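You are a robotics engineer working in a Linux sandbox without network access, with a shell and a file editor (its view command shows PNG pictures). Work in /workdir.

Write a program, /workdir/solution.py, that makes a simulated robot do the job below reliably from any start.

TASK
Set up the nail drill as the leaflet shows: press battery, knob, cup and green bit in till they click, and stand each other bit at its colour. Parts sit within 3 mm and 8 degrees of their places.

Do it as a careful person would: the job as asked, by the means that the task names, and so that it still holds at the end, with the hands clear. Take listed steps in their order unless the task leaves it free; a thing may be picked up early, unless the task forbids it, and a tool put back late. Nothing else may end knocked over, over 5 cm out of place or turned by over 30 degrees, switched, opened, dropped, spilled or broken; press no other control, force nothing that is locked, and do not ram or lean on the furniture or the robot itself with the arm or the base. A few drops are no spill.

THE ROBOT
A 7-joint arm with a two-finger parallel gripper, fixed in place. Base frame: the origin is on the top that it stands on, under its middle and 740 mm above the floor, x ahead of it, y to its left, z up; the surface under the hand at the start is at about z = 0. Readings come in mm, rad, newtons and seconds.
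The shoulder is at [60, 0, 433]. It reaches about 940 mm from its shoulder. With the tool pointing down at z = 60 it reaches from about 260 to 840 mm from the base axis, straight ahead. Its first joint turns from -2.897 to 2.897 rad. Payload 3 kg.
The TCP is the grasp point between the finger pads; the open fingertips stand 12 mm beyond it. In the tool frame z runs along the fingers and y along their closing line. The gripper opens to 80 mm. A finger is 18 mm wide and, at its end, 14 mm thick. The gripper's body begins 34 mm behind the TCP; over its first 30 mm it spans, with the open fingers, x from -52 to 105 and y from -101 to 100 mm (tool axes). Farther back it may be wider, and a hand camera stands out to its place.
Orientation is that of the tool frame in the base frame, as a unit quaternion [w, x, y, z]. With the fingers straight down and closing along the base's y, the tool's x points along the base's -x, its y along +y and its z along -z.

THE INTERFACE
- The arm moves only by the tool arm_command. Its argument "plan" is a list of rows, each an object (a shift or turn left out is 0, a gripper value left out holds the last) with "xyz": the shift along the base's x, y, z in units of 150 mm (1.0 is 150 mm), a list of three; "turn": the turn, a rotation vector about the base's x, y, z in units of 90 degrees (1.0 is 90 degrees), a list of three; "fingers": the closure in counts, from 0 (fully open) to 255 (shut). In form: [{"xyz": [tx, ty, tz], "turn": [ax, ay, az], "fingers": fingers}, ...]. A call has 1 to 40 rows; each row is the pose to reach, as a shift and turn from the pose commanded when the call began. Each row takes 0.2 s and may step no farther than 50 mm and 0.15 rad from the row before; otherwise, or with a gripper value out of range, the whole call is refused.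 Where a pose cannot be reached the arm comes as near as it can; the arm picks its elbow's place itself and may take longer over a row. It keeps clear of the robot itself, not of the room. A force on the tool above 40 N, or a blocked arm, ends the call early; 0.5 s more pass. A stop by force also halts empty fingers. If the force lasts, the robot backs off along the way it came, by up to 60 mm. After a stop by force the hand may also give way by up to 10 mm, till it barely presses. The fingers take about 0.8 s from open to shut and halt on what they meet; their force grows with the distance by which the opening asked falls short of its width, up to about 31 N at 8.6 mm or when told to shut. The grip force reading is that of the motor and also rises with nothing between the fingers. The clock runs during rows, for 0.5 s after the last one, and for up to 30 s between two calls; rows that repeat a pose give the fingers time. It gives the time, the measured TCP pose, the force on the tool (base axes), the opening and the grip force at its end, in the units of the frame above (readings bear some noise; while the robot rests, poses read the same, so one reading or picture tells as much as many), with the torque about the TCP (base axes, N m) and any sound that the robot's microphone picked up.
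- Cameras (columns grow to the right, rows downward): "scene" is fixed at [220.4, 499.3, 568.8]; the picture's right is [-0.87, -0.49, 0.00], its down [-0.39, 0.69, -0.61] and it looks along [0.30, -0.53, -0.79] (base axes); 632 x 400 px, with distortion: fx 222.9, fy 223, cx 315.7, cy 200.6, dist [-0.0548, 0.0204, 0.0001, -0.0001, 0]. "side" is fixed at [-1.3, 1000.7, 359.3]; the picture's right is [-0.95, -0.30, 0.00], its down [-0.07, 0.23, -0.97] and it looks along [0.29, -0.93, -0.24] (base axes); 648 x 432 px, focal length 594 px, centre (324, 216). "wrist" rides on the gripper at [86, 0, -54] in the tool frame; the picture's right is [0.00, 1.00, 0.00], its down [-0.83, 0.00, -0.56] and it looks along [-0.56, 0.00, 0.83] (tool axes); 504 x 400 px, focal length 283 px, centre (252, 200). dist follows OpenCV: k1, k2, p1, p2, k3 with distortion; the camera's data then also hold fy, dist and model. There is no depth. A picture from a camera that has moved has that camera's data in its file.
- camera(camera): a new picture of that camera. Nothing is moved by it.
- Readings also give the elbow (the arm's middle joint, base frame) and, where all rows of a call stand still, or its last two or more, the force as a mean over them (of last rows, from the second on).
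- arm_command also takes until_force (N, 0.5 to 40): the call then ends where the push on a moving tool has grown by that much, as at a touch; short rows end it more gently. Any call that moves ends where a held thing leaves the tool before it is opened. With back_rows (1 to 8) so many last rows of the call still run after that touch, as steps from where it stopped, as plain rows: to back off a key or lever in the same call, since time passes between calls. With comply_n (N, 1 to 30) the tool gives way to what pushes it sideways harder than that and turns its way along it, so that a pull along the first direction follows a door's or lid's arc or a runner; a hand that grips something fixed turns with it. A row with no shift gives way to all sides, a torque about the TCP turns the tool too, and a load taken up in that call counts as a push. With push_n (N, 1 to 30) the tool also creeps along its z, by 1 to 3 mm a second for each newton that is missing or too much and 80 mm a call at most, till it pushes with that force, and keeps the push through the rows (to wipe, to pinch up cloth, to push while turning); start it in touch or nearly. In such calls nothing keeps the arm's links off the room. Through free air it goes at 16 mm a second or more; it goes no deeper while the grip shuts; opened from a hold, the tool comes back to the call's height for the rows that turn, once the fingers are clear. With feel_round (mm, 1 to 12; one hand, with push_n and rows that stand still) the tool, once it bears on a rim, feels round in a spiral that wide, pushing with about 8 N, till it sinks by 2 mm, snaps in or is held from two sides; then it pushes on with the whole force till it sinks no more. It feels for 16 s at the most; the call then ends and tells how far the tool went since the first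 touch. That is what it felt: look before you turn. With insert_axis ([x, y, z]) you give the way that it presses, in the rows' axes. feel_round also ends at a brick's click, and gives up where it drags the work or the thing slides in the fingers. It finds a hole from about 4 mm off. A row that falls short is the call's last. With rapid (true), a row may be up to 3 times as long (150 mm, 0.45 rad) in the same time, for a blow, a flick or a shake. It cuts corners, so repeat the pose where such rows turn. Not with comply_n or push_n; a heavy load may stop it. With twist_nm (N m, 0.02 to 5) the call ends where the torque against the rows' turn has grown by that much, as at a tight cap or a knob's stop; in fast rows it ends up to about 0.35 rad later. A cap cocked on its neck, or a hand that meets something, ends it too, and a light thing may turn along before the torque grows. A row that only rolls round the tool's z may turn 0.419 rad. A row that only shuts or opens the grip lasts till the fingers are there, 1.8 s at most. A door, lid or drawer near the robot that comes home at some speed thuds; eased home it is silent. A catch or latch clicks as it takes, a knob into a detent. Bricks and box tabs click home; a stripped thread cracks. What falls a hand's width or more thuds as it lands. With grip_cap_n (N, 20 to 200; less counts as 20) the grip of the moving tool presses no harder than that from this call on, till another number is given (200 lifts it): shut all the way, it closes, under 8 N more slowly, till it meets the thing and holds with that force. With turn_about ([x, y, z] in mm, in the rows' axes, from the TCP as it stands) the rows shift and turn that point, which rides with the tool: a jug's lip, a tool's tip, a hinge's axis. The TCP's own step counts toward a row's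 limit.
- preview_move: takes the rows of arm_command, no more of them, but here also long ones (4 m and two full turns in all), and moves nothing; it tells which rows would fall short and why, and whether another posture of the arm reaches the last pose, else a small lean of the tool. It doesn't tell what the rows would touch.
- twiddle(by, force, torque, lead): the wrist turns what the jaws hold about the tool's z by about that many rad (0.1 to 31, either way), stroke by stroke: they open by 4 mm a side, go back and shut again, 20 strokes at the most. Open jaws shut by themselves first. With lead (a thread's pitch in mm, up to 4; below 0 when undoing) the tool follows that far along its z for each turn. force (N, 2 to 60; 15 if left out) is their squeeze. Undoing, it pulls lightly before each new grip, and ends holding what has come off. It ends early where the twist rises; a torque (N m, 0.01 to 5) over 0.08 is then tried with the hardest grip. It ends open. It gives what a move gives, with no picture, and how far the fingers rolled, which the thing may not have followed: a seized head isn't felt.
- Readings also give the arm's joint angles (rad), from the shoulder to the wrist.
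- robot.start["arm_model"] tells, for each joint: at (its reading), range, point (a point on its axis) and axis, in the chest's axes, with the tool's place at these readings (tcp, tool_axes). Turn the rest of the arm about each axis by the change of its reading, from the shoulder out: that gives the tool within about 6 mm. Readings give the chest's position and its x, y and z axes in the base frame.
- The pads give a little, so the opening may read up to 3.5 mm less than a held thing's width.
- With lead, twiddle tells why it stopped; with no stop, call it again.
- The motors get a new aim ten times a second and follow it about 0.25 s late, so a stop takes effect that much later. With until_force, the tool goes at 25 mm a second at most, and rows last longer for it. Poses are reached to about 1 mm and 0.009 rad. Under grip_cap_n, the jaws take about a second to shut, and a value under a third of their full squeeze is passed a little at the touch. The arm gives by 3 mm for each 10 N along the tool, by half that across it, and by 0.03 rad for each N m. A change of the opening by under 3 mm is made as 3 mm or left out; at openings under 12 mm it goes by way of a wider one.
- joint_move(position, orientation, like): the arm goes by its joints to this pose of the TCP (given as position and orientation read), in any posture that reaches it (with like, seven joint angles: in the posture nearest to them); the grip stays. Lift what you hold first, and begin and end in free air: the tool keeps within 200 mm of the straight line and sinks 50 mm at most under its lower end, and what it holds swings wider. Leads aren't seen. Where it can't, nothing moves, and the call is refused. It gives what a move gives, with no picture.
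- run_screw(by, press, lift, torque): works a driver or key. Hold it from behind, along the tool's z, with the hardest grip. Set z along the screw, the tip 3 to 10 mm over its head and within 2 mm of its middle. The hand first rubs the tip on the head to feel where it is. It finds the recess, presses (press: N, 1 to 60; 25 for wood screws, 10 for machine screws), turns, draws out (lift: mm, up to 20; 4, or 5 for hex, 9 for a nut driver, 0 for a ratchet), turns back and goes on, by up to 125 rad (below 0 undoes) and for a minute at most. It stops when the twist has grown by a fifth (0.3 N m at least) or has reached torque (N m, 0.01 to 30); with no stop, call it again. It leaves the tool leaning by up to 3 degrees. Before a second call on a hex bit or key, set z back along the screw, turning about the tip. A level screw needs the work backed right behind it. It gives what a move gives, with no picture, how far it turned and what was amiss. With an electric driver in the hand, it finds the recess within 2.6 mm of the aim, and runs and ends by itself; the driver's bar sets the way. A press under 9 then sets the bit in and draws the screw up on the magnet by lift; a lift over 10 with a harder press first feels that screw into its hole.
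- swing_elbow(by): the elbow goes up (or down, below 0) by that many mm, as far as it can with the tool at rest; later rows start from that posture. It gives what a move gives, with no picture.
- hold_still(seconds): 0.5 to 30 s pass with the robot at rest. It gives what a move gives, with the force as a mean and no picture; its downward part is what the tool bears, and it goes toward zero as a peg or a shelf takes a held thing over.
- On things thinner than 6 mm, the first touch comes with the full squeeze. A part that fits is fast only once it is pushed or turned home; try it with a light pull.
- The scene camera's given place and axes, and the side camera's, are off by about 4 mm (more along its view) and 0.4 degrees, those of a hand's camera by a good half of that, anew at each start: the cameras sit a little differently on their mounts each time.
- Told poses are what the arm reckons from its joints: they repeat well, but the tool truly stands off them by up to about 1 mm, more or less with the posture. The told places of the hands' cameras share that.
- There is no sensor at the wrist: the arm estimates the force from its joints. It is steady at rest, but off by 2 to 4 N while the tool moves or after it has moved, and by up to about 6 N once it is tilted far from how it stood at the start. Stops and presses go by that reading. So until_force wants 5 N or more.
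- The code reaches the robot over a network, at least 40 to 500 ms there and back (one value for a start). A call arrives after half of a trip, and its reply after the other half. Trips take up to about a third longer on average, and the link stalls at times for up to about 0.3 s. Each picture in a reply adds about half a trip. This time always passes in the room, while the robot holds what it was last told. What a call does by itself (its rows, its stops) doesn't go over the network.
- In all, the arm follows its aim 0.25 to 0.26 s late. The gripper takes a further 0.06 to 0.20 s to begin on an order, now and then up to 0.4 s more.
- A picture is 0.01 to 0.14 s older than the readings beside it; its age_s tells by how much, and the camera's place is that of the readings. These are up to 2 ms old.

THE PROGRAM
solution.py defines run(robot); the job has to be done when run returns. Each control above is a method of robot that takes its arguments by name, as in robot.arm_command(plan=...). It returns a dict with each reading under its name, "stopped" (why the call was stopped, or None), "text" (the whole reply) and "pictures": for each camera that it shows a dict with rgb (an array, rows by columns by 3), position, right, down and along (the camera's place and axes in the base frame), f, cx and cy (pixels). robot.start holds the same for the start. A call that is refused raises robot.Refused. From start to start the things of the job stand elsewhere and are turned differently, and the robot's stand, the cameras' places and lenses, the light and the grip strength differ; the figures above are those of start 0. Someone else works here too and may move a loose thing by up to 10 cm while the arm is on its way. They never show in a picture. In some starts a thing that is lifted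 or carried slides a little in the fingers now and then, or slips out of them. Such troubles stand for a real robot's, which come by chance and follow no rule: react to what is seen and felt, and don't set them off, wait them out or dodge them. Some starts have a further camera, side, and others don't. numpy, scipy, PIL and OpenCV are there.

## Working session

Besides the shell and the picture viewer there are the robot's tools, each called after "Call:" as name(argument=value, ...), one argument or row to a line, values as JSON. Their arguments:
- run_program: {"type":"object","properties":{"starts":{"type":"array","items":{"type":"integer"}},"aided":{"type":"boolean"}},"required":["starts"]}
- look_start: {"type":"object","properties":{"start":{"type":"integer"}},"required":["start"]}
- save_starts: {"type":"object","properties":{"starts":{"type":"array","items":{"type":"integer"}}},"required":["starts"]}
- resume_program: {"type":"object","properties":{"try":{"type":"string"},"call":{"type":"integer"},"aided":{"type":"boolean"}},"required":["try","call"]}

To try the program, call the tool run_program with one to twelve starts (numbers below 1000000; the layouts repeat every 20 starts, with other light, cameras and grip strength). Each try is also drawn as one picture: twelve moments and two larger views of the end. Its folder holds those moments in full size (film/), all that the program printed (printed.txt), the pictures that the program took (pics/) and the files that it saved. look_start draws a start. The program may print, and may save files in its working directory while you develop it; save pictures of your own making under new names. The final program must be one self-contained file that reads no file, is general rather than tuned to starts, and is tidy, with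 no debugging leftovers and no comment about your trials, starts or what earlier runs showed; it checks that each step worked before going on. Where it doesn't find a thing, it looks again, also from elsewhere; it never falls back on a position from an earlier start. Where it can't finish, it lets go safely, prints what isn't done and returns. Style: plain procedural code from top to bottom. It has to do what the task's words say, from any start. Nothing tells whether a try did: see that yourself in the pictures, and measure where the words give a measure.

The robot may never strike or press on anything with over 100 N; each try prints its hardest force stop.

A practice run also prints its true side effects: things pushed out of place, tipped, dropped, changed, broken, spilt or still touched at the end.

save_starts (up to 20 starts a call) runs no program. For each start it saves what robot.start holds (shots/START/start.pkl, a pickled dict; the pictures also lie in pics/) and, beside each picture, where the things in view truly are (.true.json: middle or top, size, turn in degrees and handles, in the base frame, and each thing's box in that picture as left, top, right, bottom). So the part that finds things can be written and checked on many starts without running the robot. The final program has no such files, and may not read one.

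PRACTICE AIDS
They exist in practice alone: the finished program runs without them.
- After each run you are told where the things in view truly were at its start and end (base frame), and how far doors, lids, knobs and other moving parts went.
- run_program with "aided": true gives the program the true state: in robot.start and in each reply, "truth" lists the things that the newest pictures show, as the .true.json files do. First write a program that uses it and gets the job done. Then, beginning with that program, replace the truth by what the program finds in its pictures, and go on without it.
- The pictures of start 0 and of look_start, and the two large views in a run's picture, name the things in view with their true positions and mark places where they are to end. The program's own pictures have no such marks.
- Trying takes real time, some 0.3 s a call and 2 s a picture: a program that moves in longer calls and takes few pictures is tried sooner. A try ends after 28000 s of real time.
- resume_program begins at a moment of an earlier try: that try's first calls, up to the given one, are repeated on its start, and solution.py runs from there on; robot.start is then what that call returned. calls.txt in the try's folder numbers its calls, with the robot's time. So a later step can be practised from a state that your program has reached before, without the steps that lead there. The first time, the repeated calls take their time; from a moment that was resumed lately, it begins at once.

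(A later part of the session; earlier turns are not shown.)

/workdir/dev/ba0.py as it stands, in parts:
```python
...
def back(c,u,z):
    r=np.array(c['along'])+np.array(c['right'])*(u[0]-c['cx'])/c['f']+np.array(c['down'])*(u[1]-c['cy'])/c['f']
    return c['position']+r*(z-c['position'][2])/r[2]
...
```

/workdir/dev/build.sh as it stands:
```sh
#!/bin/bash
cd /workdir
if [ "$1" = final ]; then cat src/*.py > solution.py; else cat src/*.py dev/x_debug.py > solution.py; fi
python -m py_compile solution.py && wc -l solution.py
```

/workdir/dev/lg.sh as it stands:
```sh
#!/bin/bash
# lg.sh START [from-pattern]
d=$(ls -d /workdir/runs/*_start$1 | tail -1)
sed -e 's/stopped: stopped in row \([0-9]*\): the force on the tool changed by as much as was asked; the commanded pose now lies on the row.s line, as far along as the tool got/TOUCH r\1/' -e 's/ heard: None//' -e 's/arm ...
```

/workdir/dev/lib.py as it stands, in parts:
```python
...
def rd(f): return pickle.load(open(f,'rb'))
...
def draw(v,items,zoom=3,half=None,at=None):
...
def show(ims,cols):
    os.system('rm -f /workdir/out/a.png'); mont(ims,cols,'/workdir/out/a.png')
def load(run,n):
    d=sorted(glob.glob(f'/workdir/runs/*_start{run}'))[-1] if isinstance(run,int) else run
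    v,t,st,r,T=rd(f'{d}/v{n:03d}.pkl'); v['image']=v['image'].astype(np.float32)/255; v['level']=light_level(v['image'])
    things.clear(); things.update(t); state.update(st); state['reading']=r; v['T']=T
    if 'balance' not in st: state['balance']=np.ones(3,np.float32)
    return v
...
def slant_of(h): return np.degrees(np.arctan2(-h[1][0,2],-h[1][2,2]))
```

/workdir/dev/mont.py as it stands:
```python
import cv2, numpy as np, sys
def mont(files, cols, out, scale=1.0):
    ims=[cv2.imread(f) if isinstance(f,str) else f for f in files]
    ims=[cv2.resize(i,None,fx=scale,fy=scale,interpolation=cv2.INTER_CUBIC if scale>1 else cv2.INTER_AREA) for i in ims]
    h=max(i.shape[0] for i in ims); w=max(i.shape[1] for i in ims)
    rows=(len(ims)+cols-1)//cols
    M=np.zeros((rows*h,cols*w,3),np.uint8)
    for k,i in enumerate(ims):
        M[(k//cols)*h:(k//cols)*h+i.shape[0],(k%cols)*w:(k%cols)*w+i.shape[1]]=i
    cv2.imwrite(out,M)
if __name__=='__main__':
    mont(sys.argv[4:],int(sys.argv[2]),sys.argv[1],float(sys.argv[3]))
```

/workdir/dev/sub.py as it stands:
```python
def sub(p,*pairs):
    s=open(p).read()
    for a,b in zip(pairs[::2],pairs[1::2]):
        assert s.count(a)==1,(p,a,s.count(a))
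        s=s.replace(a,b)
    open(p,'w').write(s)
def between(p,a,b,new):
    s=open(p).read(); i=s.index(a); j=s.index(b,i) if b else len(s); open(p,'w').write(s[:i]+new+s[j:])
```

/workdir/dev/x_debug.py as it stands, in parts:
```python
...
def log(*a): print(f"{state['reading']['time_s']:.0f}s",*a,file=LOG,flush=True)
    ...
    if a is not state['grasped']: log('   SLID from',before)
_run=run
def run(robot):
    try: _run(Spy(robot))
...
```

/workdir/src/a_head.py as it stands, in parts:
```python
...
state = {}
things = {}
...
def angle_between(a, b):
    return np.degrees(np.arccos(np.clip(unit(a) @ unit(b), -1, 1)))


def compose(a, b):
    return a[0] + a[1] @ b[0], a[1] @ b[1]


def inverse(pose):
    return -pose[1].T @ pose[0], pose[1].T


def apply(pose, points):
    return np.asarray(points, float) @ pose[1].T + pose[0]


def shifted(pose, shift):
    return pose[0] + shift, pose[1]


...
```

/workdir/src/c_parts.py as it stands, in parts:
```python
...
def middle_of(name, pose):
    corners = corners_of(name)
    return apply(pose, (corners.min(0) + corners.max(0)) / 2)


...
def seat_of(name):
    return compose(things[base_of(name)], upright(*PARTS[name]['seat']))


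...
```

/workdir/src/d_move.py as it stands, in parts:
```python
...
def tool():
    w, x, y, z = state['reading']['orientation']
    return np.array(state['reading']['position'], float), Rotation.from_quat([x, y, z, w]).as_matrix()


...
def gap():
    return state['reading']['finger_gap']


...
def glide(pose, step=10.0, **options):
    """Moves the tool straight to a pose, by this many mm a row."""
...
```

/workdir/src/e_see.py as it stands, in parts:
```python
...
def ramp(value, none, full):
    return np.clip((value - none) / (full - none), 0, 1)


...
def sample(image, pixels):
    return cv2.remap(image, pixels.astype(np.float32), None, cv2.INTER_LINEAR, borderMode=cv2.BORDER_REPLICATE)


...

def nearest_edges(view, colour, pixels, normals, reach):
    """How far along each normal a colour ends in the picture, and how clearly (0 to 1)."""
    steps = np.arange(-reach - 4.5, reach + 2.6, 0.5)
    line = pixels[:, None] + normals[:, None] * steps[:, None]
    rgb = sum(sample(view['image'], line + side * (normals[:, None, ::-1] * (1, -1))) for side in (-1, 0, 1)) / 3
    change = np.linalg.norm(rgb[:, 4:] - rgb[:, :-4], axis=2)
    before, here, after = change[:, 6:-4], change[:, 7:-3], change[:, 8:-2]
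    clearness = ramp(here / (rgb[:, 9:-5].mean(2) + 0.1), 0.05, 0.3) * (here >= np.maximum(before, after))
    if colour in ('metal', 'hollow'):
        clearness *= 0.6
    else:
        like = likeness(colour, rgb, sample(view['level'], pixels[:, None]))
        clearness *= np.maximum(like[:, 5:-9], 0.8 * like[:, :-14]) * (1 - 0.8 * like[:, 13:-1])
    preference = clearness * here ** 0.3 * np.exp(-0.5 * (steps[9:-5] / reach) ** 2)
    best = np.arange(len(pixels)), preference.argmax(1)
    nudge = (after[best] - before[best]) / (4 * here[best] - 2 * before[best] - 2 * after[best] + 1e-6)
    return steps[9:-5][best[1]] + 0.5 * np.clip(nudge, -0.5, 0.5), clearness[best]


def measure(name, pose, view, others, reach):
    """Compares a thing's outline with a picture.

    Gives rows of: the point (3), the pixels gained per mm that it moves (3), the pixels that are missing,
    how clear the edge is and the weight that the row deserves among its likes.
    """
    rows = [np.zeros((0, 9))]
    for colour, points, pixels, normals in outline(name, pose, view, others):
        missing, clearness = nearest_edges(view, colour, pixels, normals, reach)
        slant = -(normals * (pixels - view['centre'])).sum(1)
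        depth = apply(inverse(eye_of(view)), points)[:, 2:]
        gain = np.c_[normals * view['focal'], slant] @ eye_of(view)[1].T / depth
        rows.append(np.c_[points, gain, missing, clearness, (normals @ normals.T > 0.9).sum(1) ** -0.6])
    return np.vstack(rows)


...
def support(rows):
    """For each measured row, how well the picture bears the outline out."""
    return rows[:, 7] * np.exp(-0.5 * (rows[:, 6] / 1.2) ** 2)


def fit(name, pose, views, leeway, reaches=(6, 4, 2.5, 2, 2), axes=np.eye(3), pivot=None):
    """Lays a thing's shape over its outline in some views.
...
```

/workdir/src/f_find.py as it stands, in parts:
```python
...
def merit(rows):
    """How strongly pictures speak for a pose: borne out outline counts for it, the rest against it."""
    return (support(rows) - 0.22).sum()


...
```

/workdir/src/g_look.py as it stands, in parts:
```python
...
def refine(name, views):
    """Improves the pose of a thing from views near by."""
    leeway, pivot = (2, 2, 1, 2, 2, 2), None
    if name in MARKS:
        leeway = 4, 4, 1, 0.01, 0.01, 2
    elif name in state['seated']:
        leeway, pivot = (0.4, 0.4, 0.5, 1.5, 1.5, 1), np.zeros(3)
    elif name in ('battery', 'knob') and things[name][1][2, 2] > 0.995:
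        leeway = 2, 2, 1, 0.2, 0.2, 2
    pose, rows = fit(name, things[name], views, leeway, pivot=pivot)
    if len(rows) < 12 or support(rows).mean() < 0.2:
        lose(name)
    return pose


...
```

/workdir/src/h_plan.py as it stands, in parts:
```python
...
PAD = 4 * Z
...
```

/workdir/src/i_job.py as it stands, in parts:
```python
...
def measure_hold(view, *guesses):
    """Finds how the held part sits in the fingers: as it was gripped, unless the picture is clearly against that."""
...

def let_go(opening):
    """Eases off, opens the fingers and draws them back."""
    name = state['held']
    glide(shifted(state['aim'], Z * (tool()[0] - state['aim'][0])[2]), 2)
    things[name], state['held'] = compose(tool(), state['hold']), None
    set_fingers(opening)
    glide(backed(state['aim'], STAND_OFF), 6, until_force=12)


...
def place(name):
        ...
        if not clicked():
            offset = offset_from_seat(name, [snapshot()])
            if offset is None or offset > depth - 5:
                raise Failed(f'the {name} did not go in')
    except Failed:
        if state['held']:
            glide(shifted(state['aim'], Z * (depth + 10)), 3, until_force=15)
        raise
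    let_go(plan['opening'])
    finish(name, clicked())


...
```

Call:
run_program(
  starts=[237,250],
  aided=true,
)

```text
start 237: the program ran to its end; ended at 1063 s after 615 calls; force stops 0; side effects: none; picture: runs/021_start237/film.png
truly, at the start (base frame, mm): nail drill dock middle [353.0, 196.0, 26.0], turned -76.0 degrees; drill handpiece middle [318.0, 383.0, 59.0], turned 97.0 degrees; polishing bit middle [320.0, -123.0, 28.0], turned 90.0 degrees; polishing bit middle [173.0, 23.0, 7.0], turned 78.0 degrees; polishing bit middle [359.0, -42.0, 29.0], turned 90.0 degrees; polishing bit middle [299.0, 36.0, 5.0], turned -69.0 degrees; drill battery pack middle [190.0, 438.0, 49.0], turned -63.0 degrees; speed knob middle [224.0, 366.0, 29.0], turned 97.0 degrees; handpiece cup middle [304.0, 457.0, 30.0], turned 97.0 degrees; polishing bit middle [235.0, -122.0, 30.0], turned 90.0 degrees; nail drill parts board middle [254.0, 410.0, 10.0], turned -83.0 degrees; nail drill leaflet middle [559.0, 118.0, 133.0], turned -86.0 degrees
truly, at the end (base frame, mm): nail drill dock middle [353.0, 195.0, 26.0], turned -77.0 degrees; drill handpiece middle [387.0, 145.0, 99.0], turned -29.0 degrees; polishing bit middle [308.0, 234.0, 45.0], turned -29.0 degrees; polishing bit middle [315.0, 203.0, 46.0], turned -79.0 degrees; polishing bit middle [322.0, 171.0, 46.0], turned -134.0 degrees; polishing bit middle [329.0, 140.0, 44.0], turned 15.0 degrees; drill battery pack middle [362.0, 255.0, 44.0], turned -77.0 degrees; speed knob middle [373.0, 200.0, 49.0], turned -15.0 degrees; handpiece cup middle [387.0, 146.0, 50.0], turned 12.0 degrees; polishing bit middle [387.0, 145.0, 163.0], turned 143.0 degrees; nail drill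 leaflet middle [559.0, 118.0, 133.0], turned -86.0 degrees; nail drill parts board middle [280.0, -82.0, 10.0], turned -90.0 degrees
Trouble: the arm found no way.
The nail drill is set up.
cpu 345 pictures 134

start 250: the program ran to its end; ended at 840 s after 528 calls; force stops 0; side effects: none; picture: runs/021_start250/film.png
truly, at the start (base frame, mm): nail drill dock middle [367.0, -91.0, 26.0], turned 177.0 degrees; drill handpiece middle [520.0, 26.0, 59.0], turned 39.0 degrees; polishing bit middle [115.0, -292.0, 28.0], turned 41.0 degrees; polishing bit middle [141.0, -129.0, 21.0], turned 89.0 degrees; polishing bit middle [201.0, -268.0, 29.0], turned 41.0 degrees; polishing bit middle [149.0, -209.0, 27.0], turned 41.0 degrees; drill battery pack middle [500.0, 163.0, 49.0], turned -121.0 degrees; speed knob middle [457.0, 97.0, 29.0], turned 39.0 degrees; handpiece cup middle [575.0, 77.0, 30.0], turned 39.0 degrees; polishing bit middle [60.0, -227.0, 30.0], turned 41.0 degrees; nail drill leaflet middle [573.0, -211.0, 133.0], turned -133.0 degrees; nail drill parts board middle [510.0, 94.0, 10.0], turned -141.0 degrees
truly, at the end (base frame, mm): nail drill dock middle [366.0, -92.0, 26.0], turned 177.0 degrees; drill handpiece middle [308.0, -110.0, 99.0], turned -132.0 degrees; polishing bit middle [417.0, -59.0, 45.0], turned -18.0 degrees; polishing bit middle [384.0, -56.0, 46.0], turned -150.0 degrees; polishing bit middle [353.0, -55.0, 46.0], turned 115.0 degrees; polishing bit middle [320.0, -53.0, 44.0], turned -172.0 degrees; drill battery pack middle [421.0, -117.0, 44.0], turned 176.0 degrees; speed knob middle [365.0, -111.0, 49.0], turned 115.0 degrees; handpiece cup middle [309.0, -110.0, 50.0],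 turned 165.0 degrees; polishing bit middle [308.0, -110.0, 163.0], turned 111.0 degrees; nail drill parts board middle [510.0, 94.0, 10.0], turned -141.0 degrees
Trouble: the red is not where it was.
The nail drill is set up.
cpu 247 pictures 125
```

```bash
cd /workdir; cat > dev/brief.sh <<'E'
#!/bin/bash
for s in "$@"; do echo "== $s"; /workdir/dev/lg.sh $s | grep "RAISED\|SLID\|drag\|put_down\|press\|push_in .* False\|(False\|stopped: [^N]\|heard: [^s]" | cut -c1-170; done
E
chmod +x dev/brief.sh; dev/brief.sh 237 250 219 246; dev/lg.sh 237 "plan_drag" | grep -v "plan_pick.*False" | head -24; dev/lg.sh 250 | grep -B3 -A8 RAISED
```

```text
== 237
157s plan_drag blue v29 c78 [188.6 24. 20.4] z [-0.6 -0.2 -0.8] shift [24.7 24.7 0. ]
213s drag blue v32 c91 cpu8 
213s plan_drag blue v32 c91 [186. 24. 22.2] z [-0.4 -0.2 -0.9] shift [24.7 24.7 0. ]
227s drag blue RAISED Failed('the arm found no way') v 32 call 112
227s prepare blue RAISED Failed('the arm found no way') v 32 call 112
317s put_down v38 c146 cpu6 
413s SLID from grasped grip@[0.2 0. 4.2] tip@[0.1 0. 15.2]
420s push_in knob v53 c211 False left [0.5 0.1 14.2] F [-1.8, 0.6, 11.2] 
421s SLID from grasped grip@[3.2 -0.3 0.9] tip@[2.6 -0.4 11.8]
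429s push_in knob v54 c220 False left [0. 1.6 12.9] F [-3.5, 6.2, 10.5] 
430s SLID from grasped grip@[5.4 -0.4 -1.5] tip@[1.2 0. 8.7]
657s plan_drag blue v90 c383 cpu4 [188.2 21.8 21.3] z [-0.5 -0. -0.8] shift [17.5 30.3 0. ]
744s drag blue v93 c414 cpu15 
744s plan_drag blue v93 c414 [189.3 30.6 22.2] z [-0.4 0.1 -0.9] shift [24.7 24.7 0. ]
797s drag blue v96 c435 cpu11 
860s put_down v102 c470 cpu5 
906s push_in blue v109 c501 False left [-0.3 -0.2 17.5] F [-2.9, 2.4, 7.7] 
912s push_in blue v110 c507 False left [0.5 0.8 18.4] F [-1.1, 0.2, 9.2] 
== 250
235s SLID from grasped grip@[-2.1 0. 7.7] tip@[-33.3 -0. 18.5]
268s put_down v36 c122 cpu5 
696s refine red RAISED Failed('the red is not where it was') v 96 call 420
698s pick red RAISED Failed('the red is not where it was') v 96 call 422
== 219
348s SLID from grasped grip@[0.1 0. 3.8] tip@[-1.3 0. 36.8]
== 246
157s plan_drag blue v29 c78 [188.6 24. 20.4] z [-0.6 -0.2 -0.8] shift [24.7 24.7 0. ]
195s refine blue v30 c83 [149.7 26.8 10.9] err [-0.1 -0.2 -0.6] tilt 101:101
213s inspect blue v32 c91 cpu4 (True, 'err [-0.2 -0.4 -0.5] tilt 98:101')
213s drag blue v32 c91 cpu8 
213s plan_drag blue v32 c91 [186. 24. 22.2] z [-0.4 -0.2 -0.9] shift [24.7 24.7 0. ]
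225s REFUSED joint_move it found no way there; nothing moved
226s REFUSED joint_move it found no way there; nothing moved
227s REFUSED joint_move it found no way there; nothing moved
227s drag blue RAISED Failed('the arm found no way') v 32 call 112
227s prepare blue RAISED Failed('the arm found no way') v 32 call 112
227s plan_pick black v32 c112 cost 14.5 slant -75 skew 0 at [285.3 30.8 14.6] open 22 q [0.9 0.5 -0.4 2.8 2.6 0.4 -2.5] goal [329. 141. 21.7]
227s plan_pick black v32 c112 cpu11 cost 10.2 slant -82 skew -0 at [285.8 31. 13.6] open 22 q [0.7 0.5 -0.3 2.7 2.4 0.2 -2.4] goal [195.9 420. 21.9]
275s refine black v33 c119 [318.5 44.1 1. ] err [-0.7 -0.2 -0.9] tilt 82:82
277s refine black v34 c121 [318.9 44.1 0.5] err [-0.3 -0.1 -1.5] tilt 82:82
279s refine black v35 c123 [318.2 44. 1.1] err [-1. -0.3 -0.7] tilt 82:82
281s call 125 TOUCH r3 F [-0.3, 2.5, 2.5] at [285.7, 30.7, 14.7] gap 21.8
287s grasped grip@[-0.1 0. 9.6] tip@[-34.9 0. 16.3]
287s measure_hold v36 c130 grip@[-0.3 -0.1 9.4] tip@[-35.2 -0.9 15.7] slant -79.7 side 1.2 gap 10.9 err [-0.4 -0. -0.5] tilt 82:82
287s pick black v36 c130 
301s call 138 TOUCH r9 F [-0.5, -0.7, 1.3] at [167.4, 397.7, 35.6] gap 10.9
317s inspect black v38 c146 cpu4 (True, 'err [-0.7 -0.7 -0.7] tilt 83:82')
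317s put_down v38 c146 cpu6 
317s plan_pick black v38 c146 cost 7.9 slant 30 skew -0 at [164.7 397.7 35.5] open 27 q [1.8 0.6 -0.1 2.6 -2.1 0.9 0.1] goal [329. 141. 21.7]
317s prepare black v38 c146 cpu54 
683s place black v95 c414 cpu4 
683s plan_pick red v95 c414 cost 1.2 slant 15 skew 0 at [201.4 -269. 49.5] open 24 q [-1.2 0.3 0.1 2.8 -0.2 0.3 -3. ] goal [352.3 -54.9 21.3]
683s prepare red v95 c414 
696s refine red RAISED Failed('the red is not where it was') v 96 call 420
698s pick red RAISED Failed('the red is not where it was') v 96 call 422
714s survey v102 c436 [50, 15, -20, -55, -90, -125]
728s inspect red v104 c443 cpu4 (True, 'err [-0.1 -0.3 -1. ] tilt 5:5')
728s take_stock v104 c443 cpu7 
728s plan_pick yellow v104 c443 cost 0.7 slant -0 skew -0 at [114.6 -293.8 45.2] open 24 q [-0.9 0.4 -0.2 2.8 1.4 0.1 0. ] goal [416.2 -58.7 21.3]
728s prepare yellow v104 c443 
738s refine yellow v105 c448 [113.2 -294.9 4.1] err [0.2 -0.8 -1.1] tilt 0:0
740s refine yellow v106 c450 [113.2 -294.7 4.5] err [0.2 -0.6 -0.7] tilt 0:0
742s refine yellow v107 c452 [112.7 -294.7 4.4] err [0. -0.6 -0.8] tilt 1:0
```

```bash
cd /workdir; dev/lg.sh 237 "prepare knob" | head -32; dev/lg.sh 237 "657s plan_drag" | grep -v "plan_pick.*False" | head -50
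```

```text
371s prepare knob v46 c183 cpu6 
385s refine knob v47 c188 [223.8 366.1 18.9] err [-0.2 0.2 -1. ] tilt 0:0
387s refine knob v48 c190 [223.4 365.6 20.1] err [-0.6 -0.4 0.2] tilt 0:0
389s refine knob v49 c192 [223.7 365.8 19.6] err [-0.3 -0.2 -0.3] tilt 0:0
396s grasped grip@[0.2 0. 4.2] tip@[0.1 0. 15.2]
396s measure_hold v50 c197 grip@[-0.1 -0.1 3.9] tip@[-0.1 -0.1 14.9] slant -0.1 side -0.1 gap 28.9 err [-0.2 -0.6 0.3] tilt 0:0
396s pick knob v50 c197 
408s refine dock v51 c201 [353. 196.3 39.6] err [-0. 0.3 -0.4] tilt 0:0
408s measure_hold v51 c201 grip@[-0.1 -0.3 3.9] tip@[-0.1 -0.2 14.9] slant 0.1 side -0.4 gap 28.9 err [-0.8 0.2 0.3] tilt 0:0
411s refine dock v52 c203 [352.9 196.3 39.6] err [-0.1 0.3 -0.4] tilt 0:0
411s measure_hold v52 c203 grip@[-0.2 -0.3 3.7] tip@[-0.1 -0.2 14.7] slant 0.1 side -0.3 gap 28.9 err [-0.9 0.6 0.3] tilt 0:1
413s refine dock v53 c205 [353. 196.3 39.5] err [-0. 0.3 -0.5] tilt 0:0
413s measure_hold v53 c205 grip@[3.2 -0.3 0.9] tip@[2.6 -0.4 11.8] slant -3.2 side 0.9 gap 28.9 err [-1.9 3.5 3. ] tilt 4:1
413s SLID from grasped grip@[0.2 0. 4.2] tip@[0.1 0. 15.2]
416s call 208 TOUCH r3 F [-0.2, 1.7, 2.6] at [374.4, 198.1, 65.5] gap 28.9
420s push_in knob v53 c211 False left [0.5 0.1 14.2] F [-1.8, 0.6, 11.2] 
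421s measure_hold v54 c213 grip@[5.4 -0.4 -1.5] tip@[1.2 0. 8.7] slant -22.3 side -2.1 gap 28.9 err [-3. 4.3 5.3] tilt 19:3
421s SLID from grasped grip@[3.2 -0.3 0.9] tip@[2.6 -0.4 11.8]
421s call 214 TOUCH r5 F [0.0, 3.0, 1.3] at [375.5, 196.6, 62.4] gap 28.9
424s call 215 TOUCH r3 F [-0.1, 3.1, 2.1] at [375.4, 196.8, 62.2] gap 28.9
429s push_in knob v54 c220 False left [0. 1.6 12.9] F [-3.5, 6.2, 10.5] 
430s measure_hold v55 c222 grip@[2.9 -0.1 0.5] tip@[2.4 0.1 11.5] slant -3.0 side -0.6 gap 28.9 err [-0.7 1.5 4.3] tilt 19:22
430s SLID from grasped grip@[5.4 -0.4 -1.5] tip@[1.2 0. 8.7]
432s call 224 TOUCH r8 F [-1.1, 1.7, 3.1] at [372.7, 200.2, 56.5] gap 28.9
438s call 230 stopped: None heard: snap F [-3.2, 3.2, 14.0] at [372.9, 200.2, 54.7] gap 28.9
439s push_in knob v55 c230 True left [-0.3 0.9 3.8] F [-3.2, 3.2, 14.0] snap
445s offset_from_seat knob v56 c234 0.15445805706704618 err [-0.5 0.9 -0.4] tilt 0:0
445s place knob v56 c234 cpu8 
445s plan_pick cup v56 c234 cost 0.2 slant 0 skew 0 at [303.6 456.4 44.2] open 44 q [1.1 0.6 0. 2.3 -0. 0.3 -1.3] goal [387.3 146.9 27.6]
445s prepare cup v56 c234 
454s refine cup v57 c239 [302. 457.1 6.9] err [-1. -0.4 -1.2] tilt 3:0
457s refine cup v58 c241 [302.5 457. 7.5] err [-0.6 -0.6 -0.6] tilt 3:0
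657s plan_drag blue v90 c383 cpu4 [188.2 21.8 21.3] z [-0.5 -0. -0.8] shift [17.5 30.3 0. ]
703s refine blue v91 c392 [150.7 26.8 10.8] err [1. -0.2 -0.2] tilt 100:101
706s call 394 TOUCH r12 F [0.6, 0.7, 3.2] at [188.2, 22.4, 22.5] gap 6.0
717s REFUSED joint_move it found no way there; nothing moved
722s REFUSED joint_move it found no way there; nothing moved
723s REFUSED joint_move it found no way there; nothing moved
744s inspect blue v93 c414 cpu9 (True, 'err [-0.1 0. 0. ] tilt 102:101')
744s drag blue v93 c414 cpu15 
744s plan_drag blue v93 c414 [189.3 30.6 22.2] z [-0.4 0.1 -0.9] shift [24.7 24.7 0. ]
761s refine blue v94 c420 [156.7 47. 10.6] err [0.4 -0.4 -0.6] tilt 100:101
764s call 422 TOUCH r15 F [-0.1, -0.3, 3.7] at [189.3, 31.0, 22.3] gap 6.0
797s inspect blue v96 c435 cpu6 (True, 'err [-0.1 -0.2 -0. ] tilt 101:101')
797s drag blue v96 c435 cpu11 
797s plan_pick blue v96 c435 cost 12.5 slant -82 skew 37 at [187.1 42. 15.7] open 34 q [0.2 0.7 -0.3 2.6 -2.4 -0.3 -0.7] goal [307.4 405.6 31. ]
814s refine blue v97 c441 [166.5 61.3 10.6] err [0.1 -0.4 -0.6] tilt 100:101
817s refine blue v98 c443 [166.5 61.3 10.9] err [0.1 -0.4 -0.5] tilt 101:101
818s refine blue v99 c445 [166.2 61.5 10.6] err [-0.2 -0.3 -0.8] tilt 100:101
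820s call 447 TOUCH r6 F [0.0, 0.6, 1.7] at [186.6, 42.2, 14.9] gap 34.0
827s grasped grip@[6. 0. 9.6] tip@[-26.6 0. 14.9]
827s measure_hold v100 c452 grip@[5.3 0. 8.5] tip@[-27.1 1. 14.5] slant -79.5 side -1.6 gap 10.3 err [1.3 -0.4 -0.1] tilt 102:103
827s pick blue v100 c452 
834s REFUSED joint_move it found no way there; nothing moved
844s call 461 TOUCH r11 F [0.0, 0.7, 2.0] at [335.8, 417.9, 35.7] gap 10.3
860s inspect blue v102 c470 (True, 'err [-1. -0.1 -1. ] tilt 100:101')
860s put_down v102 c470 cpu5 
860s plan_pick blue v102 c470 cost 10.5 slant 53 skew -0 at [338.7 417.9 35.8] open 26 q [0.8 1. 0.1 1.5 0.2 1.5 0.3] goal [314.1 202.7 21.8]
860s prepare blue v102 c470 cpu84 
870s refine blue v103 c475 [306.6 403. 30.2] err [-1.1 0.2 -0.9] tilt 100:101
872s refine blue v104 c477 [306.7 402.7 30.2] err [-1. -0. -1.] tilt 100:101
874s refine blue v105 c479 [306.8 402.8 31.2] err [-0.9 0.1 -0.1] tilt 100:101
875s call 481 TOUCH r9 F [-0.8, 1.7, -0.5] at [339.6, 418.1, 34.6] gap 26.2
883s grasped grip@[-6.1 0. 9.1] tip@[20.3 -0. 29.1]
883s measure_hold v106 c486 grip@[-6. -0.2 9.1] tip@[20.4 -0.5 29. ] slant 52.9 side 0.6 gap 10.3 err [-0.4 -0. -0. ] tilt 100:101
883s pick blue v106 c486 
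895s refine dock v107 c492 [353.3 194.8 39.5] err [0.3 -0.2 -0.5] tilt 0:0
895s measure_hold v107 c492 grip@[-6.1 -0.2 8.9] tip@[20.1 -0.3 28.9] slant 52.7 side 0.1 gap 10.3 err [0.1 0.1 -0.3] tilt 1:0
898s refine dock v108 c494 [353.7 194.7 39.4] err [0.7 -0.3 -0.6] tilt 0:0
898s measure_hold v108 c494 grip@[-6.2 -0.3 9. ] tip@[20. -0.2 29. ] slant 52.6 side -0.1 gap 10.3 err [0.1 -0.7 -0.4] tilt 1:0
900s refine dock v109 c496 [355.4 195. 39.2] err [2.4 0. -0.8] tilt 0:0
900s measure_hold v109 c496 grip@[-6.1 -0.5 9.1] tip@[20.2 -0.4 29. ] slant 52.9 side -0.2 gap 10.3 err [-0.1 -0.8 -0. ] tilt 0:1
902s call 499 TOUCH r4 F [-0.7, 2.9, 0.6] at [307.6, 208.4, 72.7] gap 10.3
906s push_in blue v109 c501 False left [-0.3 -0.2 17.5] F [-2.9, 2.4, 7.7] 
907s measure_hold v110 c503 grip@[-6.2 -0.3 9. ] tip@[20.1 -0. 28.9] slant 52.8 side -0.4 gap 10.3 err [0.2 -0.4 0.2] tilt 0:1
909s call 505 TOUCH r4 F [-0.8, 1.1, 1.7] at [309.9, 208.0, 73.2] gap 10.3
912s push_in blue v110 c507 False left [0.5 0.8 18.4] F [-1.1, 0.2, 9.2] 
913s measure_hold v111 c509 grip@[-6. -0.4 9.1] tip@[20.4 -0.1 28.9] slant 53.0 side -0.4 gap 10.3 err [-0. -0.4 -0.7] tilt 0:2
915s call 511 TOUCH r15 F [-0.6, -0.7, 0.7] at [306.3, 209.0, 55.4] gap 10.3
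921s push_in blue v111 c513 True left [0.1 -0.5 0.4] F [-1.4, -1.5, 7.9] 
921s offset_from_seat blue v112 c514 0.8192336388074573 err [1.7 -0.8 -0.8] tilt 0:1
926s offset_from_seat blue v113 c518 0.35933599394308047 err [1.7 -0.8 -0.8] tilt 0:0
```

```bash
cd /workdir; cat > dev/t18.py <<'E'
from lib import *
ims=[]
v=load(237,53); h=compose(tool(),state['grasped']); ims.append(draw(v,[('knob',h)],4,60))
pivot=apply(inverse(state['grasped']),PAD)
pose,rows=fit('knob',h,[v],(0.3,0.6,0.3,2,1,1),axes=tool()[1],pivot=pivot); print(merit(rows),len(rows),support(rows).mean())
measure_hold(v); h=compose(tool(),state['hold']); ims.append(draw(v,[('knob',h)],4,60))
pose,rows=fit('knob',h,[v],(0.3,0.6,0.3,2,1,1),axes=tool()[1],pivot=pivot); print(merit(rows),len(rows),support(rows).mean())
v=load(237,52); h=compose(tool(),state['grasped']); ims.append(draw(v,[('knob',h)],4,60))
v=load(237,109); ims.append(draw(v,[('dock',things['dock']),('blue',compose(tool(),state['hold']))],1))
v=load(250,96); ims.append(draw(v,[('red',things['red'])],1))
v=load(250,96); ims.append(draw(v,[('red',things['red'])],4,60)); print(v['T']['red'], things['red'])
show(ims,3)
E
cd dev; python t18.py
```

```text
18.362544474460908 224 0.3019756449752719
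36.849274653969196 255 0.36450695942733013
{'name': 'polishing bit', 'centre': [199.0, -273.0, 29.0], 'size': [10.0, 10.0, 47.0], 'yaw': 39.0, 'tilt': 5, 'foot_top_z': [5.0, 52.0]} (array([ 201.72, -269.5 ,    4.59]), array([[ 1.  ,  0.07, -0.02],
       [-0.07,  1.  ,  0.03],
       [ 0.02, -0.03,  1.  ]]))
```

View /workdir/out/a.png

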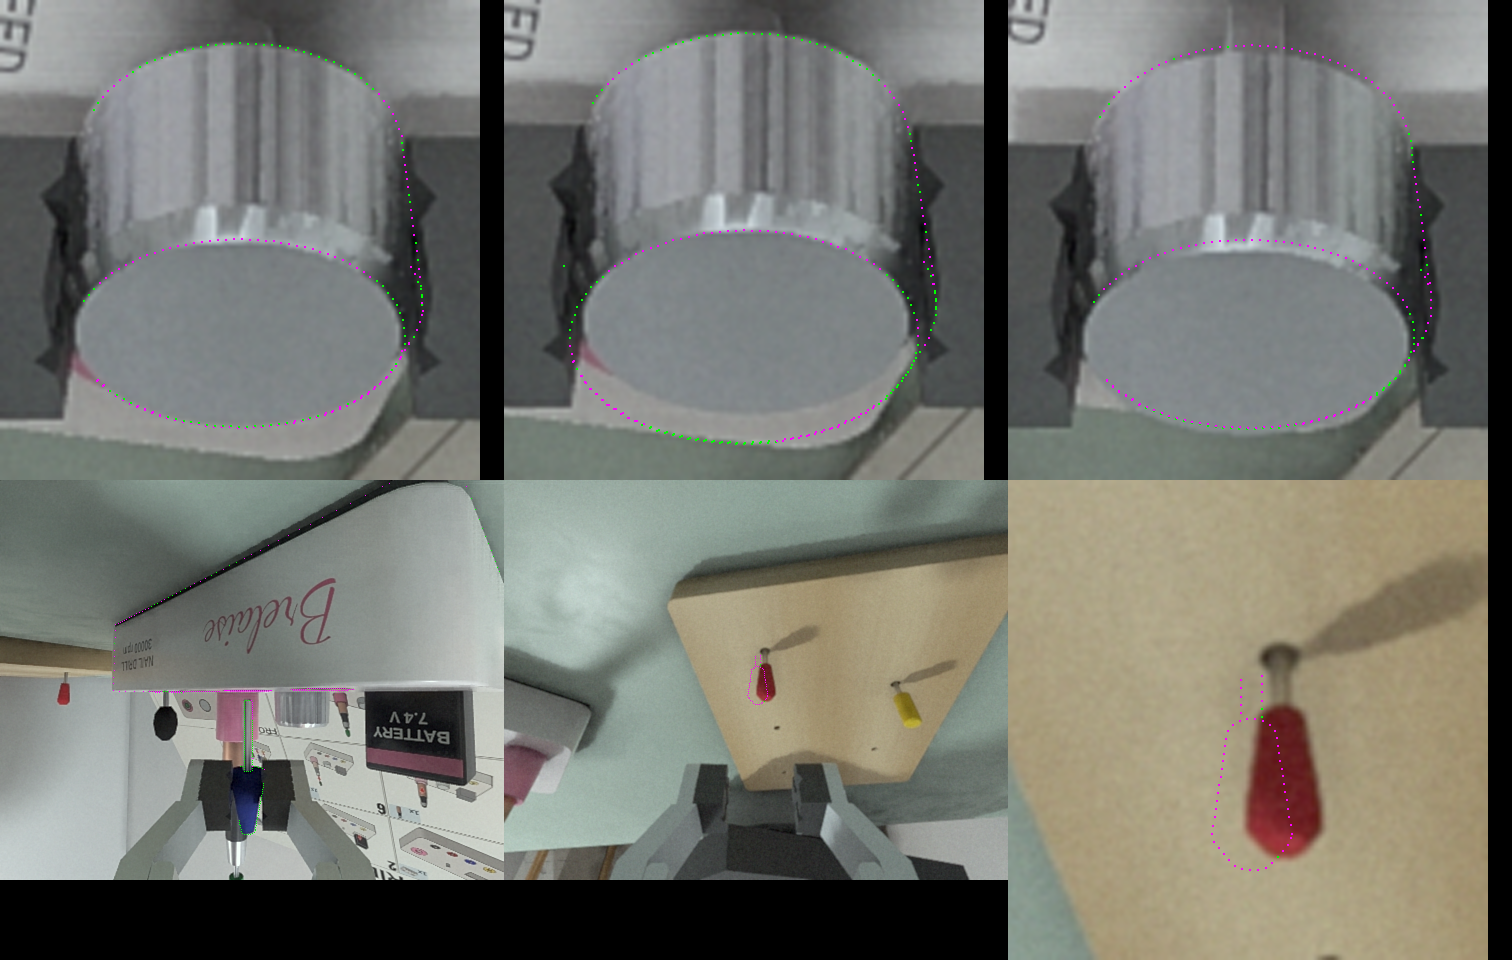

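```bash
cd /workdir; cat > dev/t19.py <<'E'
exec(open('/workdir/dev/lib.py').read())
# held-part regression
names=sys.argv[1].split(',')
if len(sys.argv)>2: exec(open(sys.argv[2]).read())
errs={}
for d in sorted(glob.glob('/workdir/runs/01[678]*')+glob.glob('/workdir/runs/02[1-9]*')):
    prev=None
    for f in sorted(glob.glob(d+'/v*.pkl')):
        n=int(f[-7:-4]); st=rd(f)[2]
        if st['held'] not in names: prev=None; continue
        v=load(d,n); name=state['held']; T=v['T'].get(name)
        if prev is not None: state['grasped']=prev
        g=state['grasped']
        try: measure_hold(v)
        except Failed: print(d[-12:],n,'unseen'); continue
        prev=state['grasped']
        e=middle_of(name,compose(tool(),state['hold']))-T['centre']
        errs.setdefault(name,[]).append(e)
        if g is not prev or abs(e).max()>2: print(d[-12:],n,name,'SLID' if g is not prev else '',e,(state['hold'][0]-g[0]),round(angle_between(compose(tool(),state['hold'])[1][:,2],Z)),T['tilt'])
for k,e in errs.items(): e=np.array(e); print(k,len(e),e.mean(0),e.std(0))
E
cat > /tmp/new1.py <<'E'
src=open('/workdir/src/e_see.py').read()
a=src.index('def nearest_edges'); b=src.index('def measure(')
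exec(src[a:b].replace("""        clearness *= np.maximum(""","""        if colour == 'grey':
            own = np.median(sample(view['image'], (pixels + pixels.mean(0))[None] / 2)[0], 0)
            like *= ramp(np.linalg.norm(rgb - own, axis=2) / (np.linalg.norm(own) + 0.1), 0.12, 0.05)
        clearness *= np.maximum("""))
E
cd dev; (python t19.py knob > /tmp/o1 2>&1 & python t19.py knob /tmp/new1.py > /tmp/o2 2>&1; wait); cat /tmp/o1; echo; cat /tmp/o2; python - <<'E'
from lib import *
d='/workdir/runs/021_start250'
last=None
for f in sorted(glob.glob(d+'/v*.pkl')):
    v,t,st,r,T=rd(f); c=(T.get('red',{}).get('centre'),T.get('yellow',{}).get('centre'))
    if c!=last: print(f[-8:],r['time_s'],c,st['held'])
    last=c
    if r['time_s']>700: break
E
```

```text
018_start217 50 knob SLID [-0.7  -0.14 -0.65] [0.21 0.53 0.54] 0 1
021_start237 53 knob SLID [-1.86  3.54  3.03] [ 2.47 -0.45 -3.38] 4 1
021_start237 54 knob SLID [-3.03  4.26  5.28] [-1.39  0.5  -3.16] 19 3
021_start237 55 knob SLID [-0.67  1.55  4.34] [1.15 0.   2.78] 19 22
knob 42 [-0.04  0.14 -0.14] [0.8  1.01 1.32]

knob 42 [ 0.05 -0.07 -0.43] [0.59 0.52 0.48]
v001.pkl 3.4 ([201.0, -268.0, 29.0], [115.0, -292.0, 28.0]) None
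v034.pkl 235.1 ([201.0, -269.0, 29.0], [115.0, -292.0, 28.0]) blue
v035.pkl 261.4 ([199.0, -273.0, 29.0], [113.0, -294.0, 28.0]) None
```

```bash
cd /workdir; python - <<'E'
import sys; sys.path.insert(0,'dev')
from sub import *
sub('src/e_see.py',"""        clearness *= np.maximum(""","""        if colour == 'grey':
            own = np.median(sample(view['image'], (pixels + pixels.mean(0))[None] / 2)[0], 0)
            like *= ramp(np.linalg.norm(rgb - own, axis=2) / (np.linalg.norm(own) + 0.1), 0.12, 0.05)
        clearness *= np.maximum(""")
E
dev/lg.sh 250 "take_stock" | grep -v "plan_pick.*False" | head -18; sed -n 100,116p runs/021_start250/calls.txt | tr '\n' ';'; cd dev; python - <<'E'
from lib import *
ims=[]
for n in (31,33,34,35):
    v=load(250,n); ims.append(draw(v,[],1)); print(n,tool()[0],tool()[1][:,2],tool()[1][:,1])
show(ims,2)
E
```

```text
185s take_stock v30 c89 cpu87 
185s plan_pick blue v30 c89 cpu14 cost 10.7 slant -71 skew -22 at [143. -131.2 35.3] open 30 q [-0.4 0.5 -0.1 2.7 -0.3 0.8 -0. ] goal [146.2 -281.4 30.7]
222s refine blue v31 c94 [150.1 -121.2 -0.2] err [-0. 0.1 -0.4] tilt 30:30
224s refine blue v32 c96 [150.4 -121.2 0.2] err [0.2 0.2 0. ] tilt 30:30
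226s refine blue v33 c98 [150.4 -121.2 0.2] err [0.2 0.2 -0. ] tilt 30:30
228s call 100 TOUCH r7 F [-1.2, 0.2, -0.4] at [142.6, -130.5, 34.6] gap 30.1
235s grasped grip@[-2.1 0. 7.7] tip@[-33.3 -0. 18.5]
235s measure_hold v34 c105 grip@[-1. -0.4 9.3] tip@[-33.7 2.7 12. ] slant -85.4 side -5.5 gap 10.5 err [0. -0.3 -2.8] tilt 35:34
235s SLID from grasped grip@[-2.1 0. 7.7] tip@[-33.3 -0. 18.5]
235s pick blue v34 c105 
249s call 113 TOUCH r11 F [-0.2, 0.9, 1.6] at [175.2, -301.4, 34.9] gap 10.5
268s inspect blue v36 c122 (True, 'err [-0. 0. -0.4] tilt 101:101')
268s put_down v36 c122 cpu5 
268s plan_pick blue v36 c122 cost 10.5 slant 53 skew 0 at [175.4 -306.1 35.5] open 26 q [-0.9 0.7 -0.1 2.2 -0.3 1.1 -0.2] goal [384.7 -56.5 21.5]
268s prepare blue v36 c122 cpu63 
268s plan_pick battery v36 c122 cost 0.0 slant 0 skew -0 at [499. 162.7 71.6] open 35 q [0.4 0.4 -0. 2.5 0. 0.3 -0.6] goal [421.3 -116.6 13.5]
268s prepare battery v36 c122 
279s refine battery v37 c126 [500.1 163.1 19. ] err [-0. 0.2 -1.2] tilt 0:0
100 229.6 s arm_command;101 230.3 s arm_command;102 231.7 s arm_command;103 232.9 s arm_command;104 235.1 s arm_command;105 235.2 s camera;106 238.4 s joint_move;107 239.8 s joint_move;108 242.1 s joint_move;109 244.4 s joint_move;110 246.6 s joint_move;111 247.6 s joint_move;112 249.0 s arm_command;113 251.7 s arm_command;114 252.5 s arm_command;115 253.9 s arm_command;116 256.9 s arm_command;31 [ 188.7 -139.9   72.8] [-0.76  0.14 -0.63] [0.18 0.98 0.  ]
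33 [ 147.5 -131.3   38.7] [-0.76  0.14 -0.63] [ 0.18  0.98 -0.  ]
34 [ 173.5 -136.    69.2] [-0.76  0.15 -0.63] [ 0.19  0.98 -0.  ]
35 [ 187.6 -302.4  105.3] [-0.31  0.05 -0.95] [-0.73  0.62  0.28]
```

View /workdir/out/a.png

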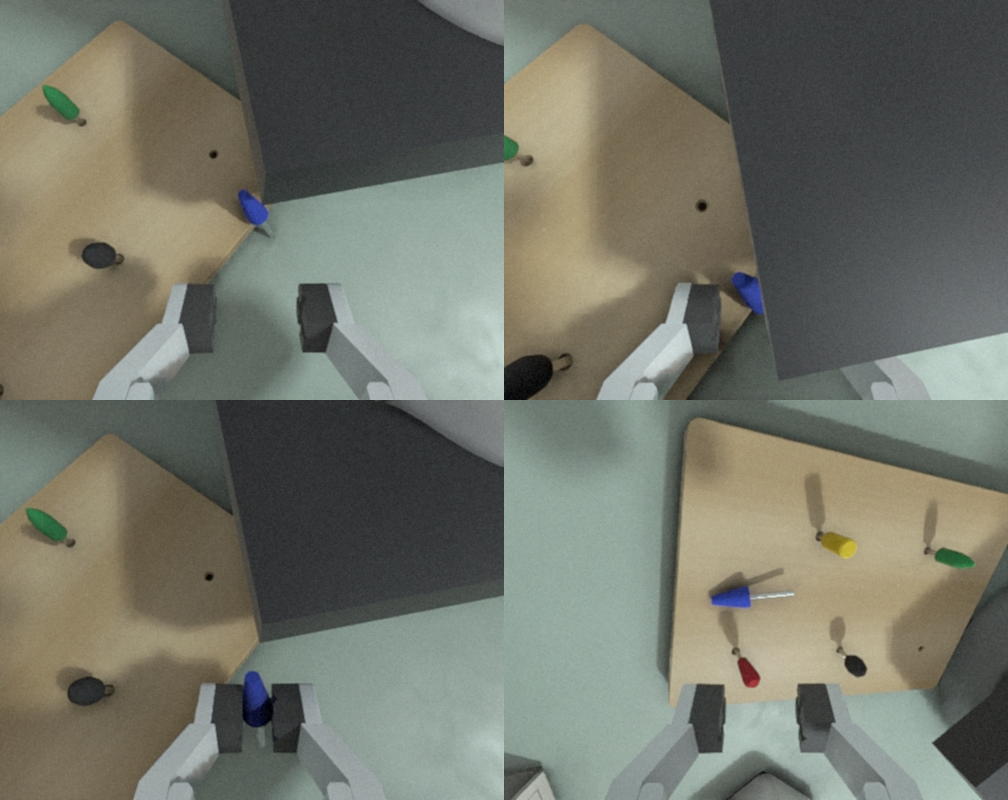

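```bash
cd /workdir; cat > dev/t20.py <<'E'
exec(open('/workdir/dev/lib.py').read())
# dock refinement during placing
res={}
for d in sorted(glob.glob('/workdir/runs/01[78]*')+glob.glob('/workdir/runs/02[1-9]*')):
    fs=sorted(glob.glob(d+'/v*.pkl')); R=[rd(f)[1:] for f in fs]; n=0
    while n<len(fs)-3:
        t,st,r,T=R[n]; name=st['held']
        near=lambda k:R[k][1]['held']==name and 'dock' in R[k][0] and np.linalg.norm((np.array(R[k][2]['position'])-R[k][0]['dock'][0])[:2])<110
        if not(name and name!='green' and near(n) and near(n+1) and near(n+2) and r['position'][2]>R[n+1][2]['position'][2]+5 and R[n+1][2]['position'][2]>R[n+2][2]['position'][2]): n+=1; continue
        views=[load(d,k+1) for k in (n+2,n+1,n)][::-1]; start=things['dock']
        later=[k for k in range(n+3,len(fs)) if name in R[k][1]['seated']]
        if not later: n+=3; continue
        true=np.array(R[later[0]][3][name]['centre'][:2]); out=[]
        out.append(seat_of(name)[0][:2]-true); res.setdefault('none',[]).append(out[-1])
        for lee in ((4,4,1,.01,.01,2),(1.5,1.5,.5,.01,.01,1),(.6,.6,.4,.01,.01,.4)):
            things['dock']=start
            for k in (1,2,3): things['dock']=fit('dock',things['dock'],views[:k],lee)[0]
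            out.append(seat_of(name)[0][:2]-true); res.setdefault(lee,[]).append(out[-1])
        if max(np.linalg.norm(o) for o in out)>1.6: print(d[-12:],n+1,name,round(slant_of(state['hold'])),*out)
        n+=3
for k,e in res.items(): e=np.linalg.norm(e,axis=1); print(k,len(e),np.sqrt((e**2).mean()).round(2),e.max().round(2))
E
cd dev; timeout 570 python t20.py
```

```text
017_start221 83 black 7 [0.3  1.58] [0.03 1.6 ] [0.03 1.6 ] [0.03 1.6 ]
018_start217 56 cup -2 [-1.28 -1.51] [-1.13 -1.12] [-1.13 -1.12] [-1.13 -1.12]
018_start230 50 battery -1 [ 1.03 -1.12] [ 1.59 -0.73] [ 1.59 -0.73] [ 1.59 -0.73]
018_start230 67 knob 1 [1.85 0.1 ] [ 1.93 -0.49] [ 1.93 -0.49] [ 1.93 -0.49]
018_start230 75 cup -2 [1.92 0.27] [ 0.98 -0.41] [ 0.98 -0.41] [ 0.98 -0.41]
018_start230 112 red 15 [1.52 0.31] [1.66 0.22] [1.66 0.22] [1.66 0.22]
018_start230 123 yellow 0 [ 1.51 -1.09] [ 1.82 -0.69] [ 1.82 -0.69] [ 1.82 -0.69]
018_start246 35 battery -1 [-1.34 -1.21] [-0.7  -1.06] [-0.7  -1.06] [-0.7  -1.06]
018_start246 59 handpiece 8 [ 0.66 -2.22] [-0.09 -1.16] [-0.09 -1.16] [-0.1  -1.17]
018_start246 85 red 17 [-1.03 -1.4 ] [-0.72 -1.07] [-0.72 -1.07] [-0.73 -1.07]
021_start237 107 blue 53 [-0.93 -0.3 ] [ 1.68 -0.82] [ 1.6  -0.77] [ 0.09 -0.84]
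021_start237 118 red -1 [ 2.15 -0.93] [-0.6  -0.82] [-0.6  -0.82] [-0.6  -0.82]
none 74 1.11 2.34
(4, 4, 1, 0.01, 0.01, 2) 74 1.02 1.99
(1.5, 1.5, 0.5, 0.01, 0.01, 1) 74 1.01 1.99
(0.6, 0.6, 0.4, 0.01, 0.01, 0.4) 74 0.99 1.99
```

```bash
cd /workdir; python - <<'E'
import sys; sys.path.insert(0,'dev')
from sub import *
sub('src/g_look.py',"leeway = 4, 4, 1, 0.01, 0.01, 2","leeway = 0.7, 0.7, 0.4, 0.01, 0.01, 0.5")
sub('src/i_job.py',"""            let_go(plan['opening'])
            inspect""","""            let_go(plan['opening'], abs(tool()[1][2, 1]) * (plan['opening'] - gap()) / 2)
            inspect""",
'''def let_go(opening):
    """Eases off, opens the fingers and draws them back."""''','''def let_go(opening, rise=0):
    """Eases off, rises by so much, opens the fingers and draws them back."""''',
"glide(shifted(state['aim'], Z * (tool()[0] - state['aim'][0])[2]), 2)","glide(shifted(state['aim'], Z * ((tool()[0] - state['aim'][0])[2] + rise)), 2)")
sub('dev/x_debug.py',"_run=run\n","""_note=note
def note(reply,aim):
    d=np.array(reply['position'])-aim[0]
    if not reply['stopped'] and np.linalg.norm(d)>3 and np.linalg.norm(reply['force'])<7: log('   SHORT',d,'call',state['robot'].n,reply['text'][:200].replace('\\n',' '))
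    return _note(reply,aim)
_run=run
""")
sub('dev/brief.sh','RAISED','RAISED\\|SHORT')
E
dev/build.sh
```

```text
1706 solution.py
```

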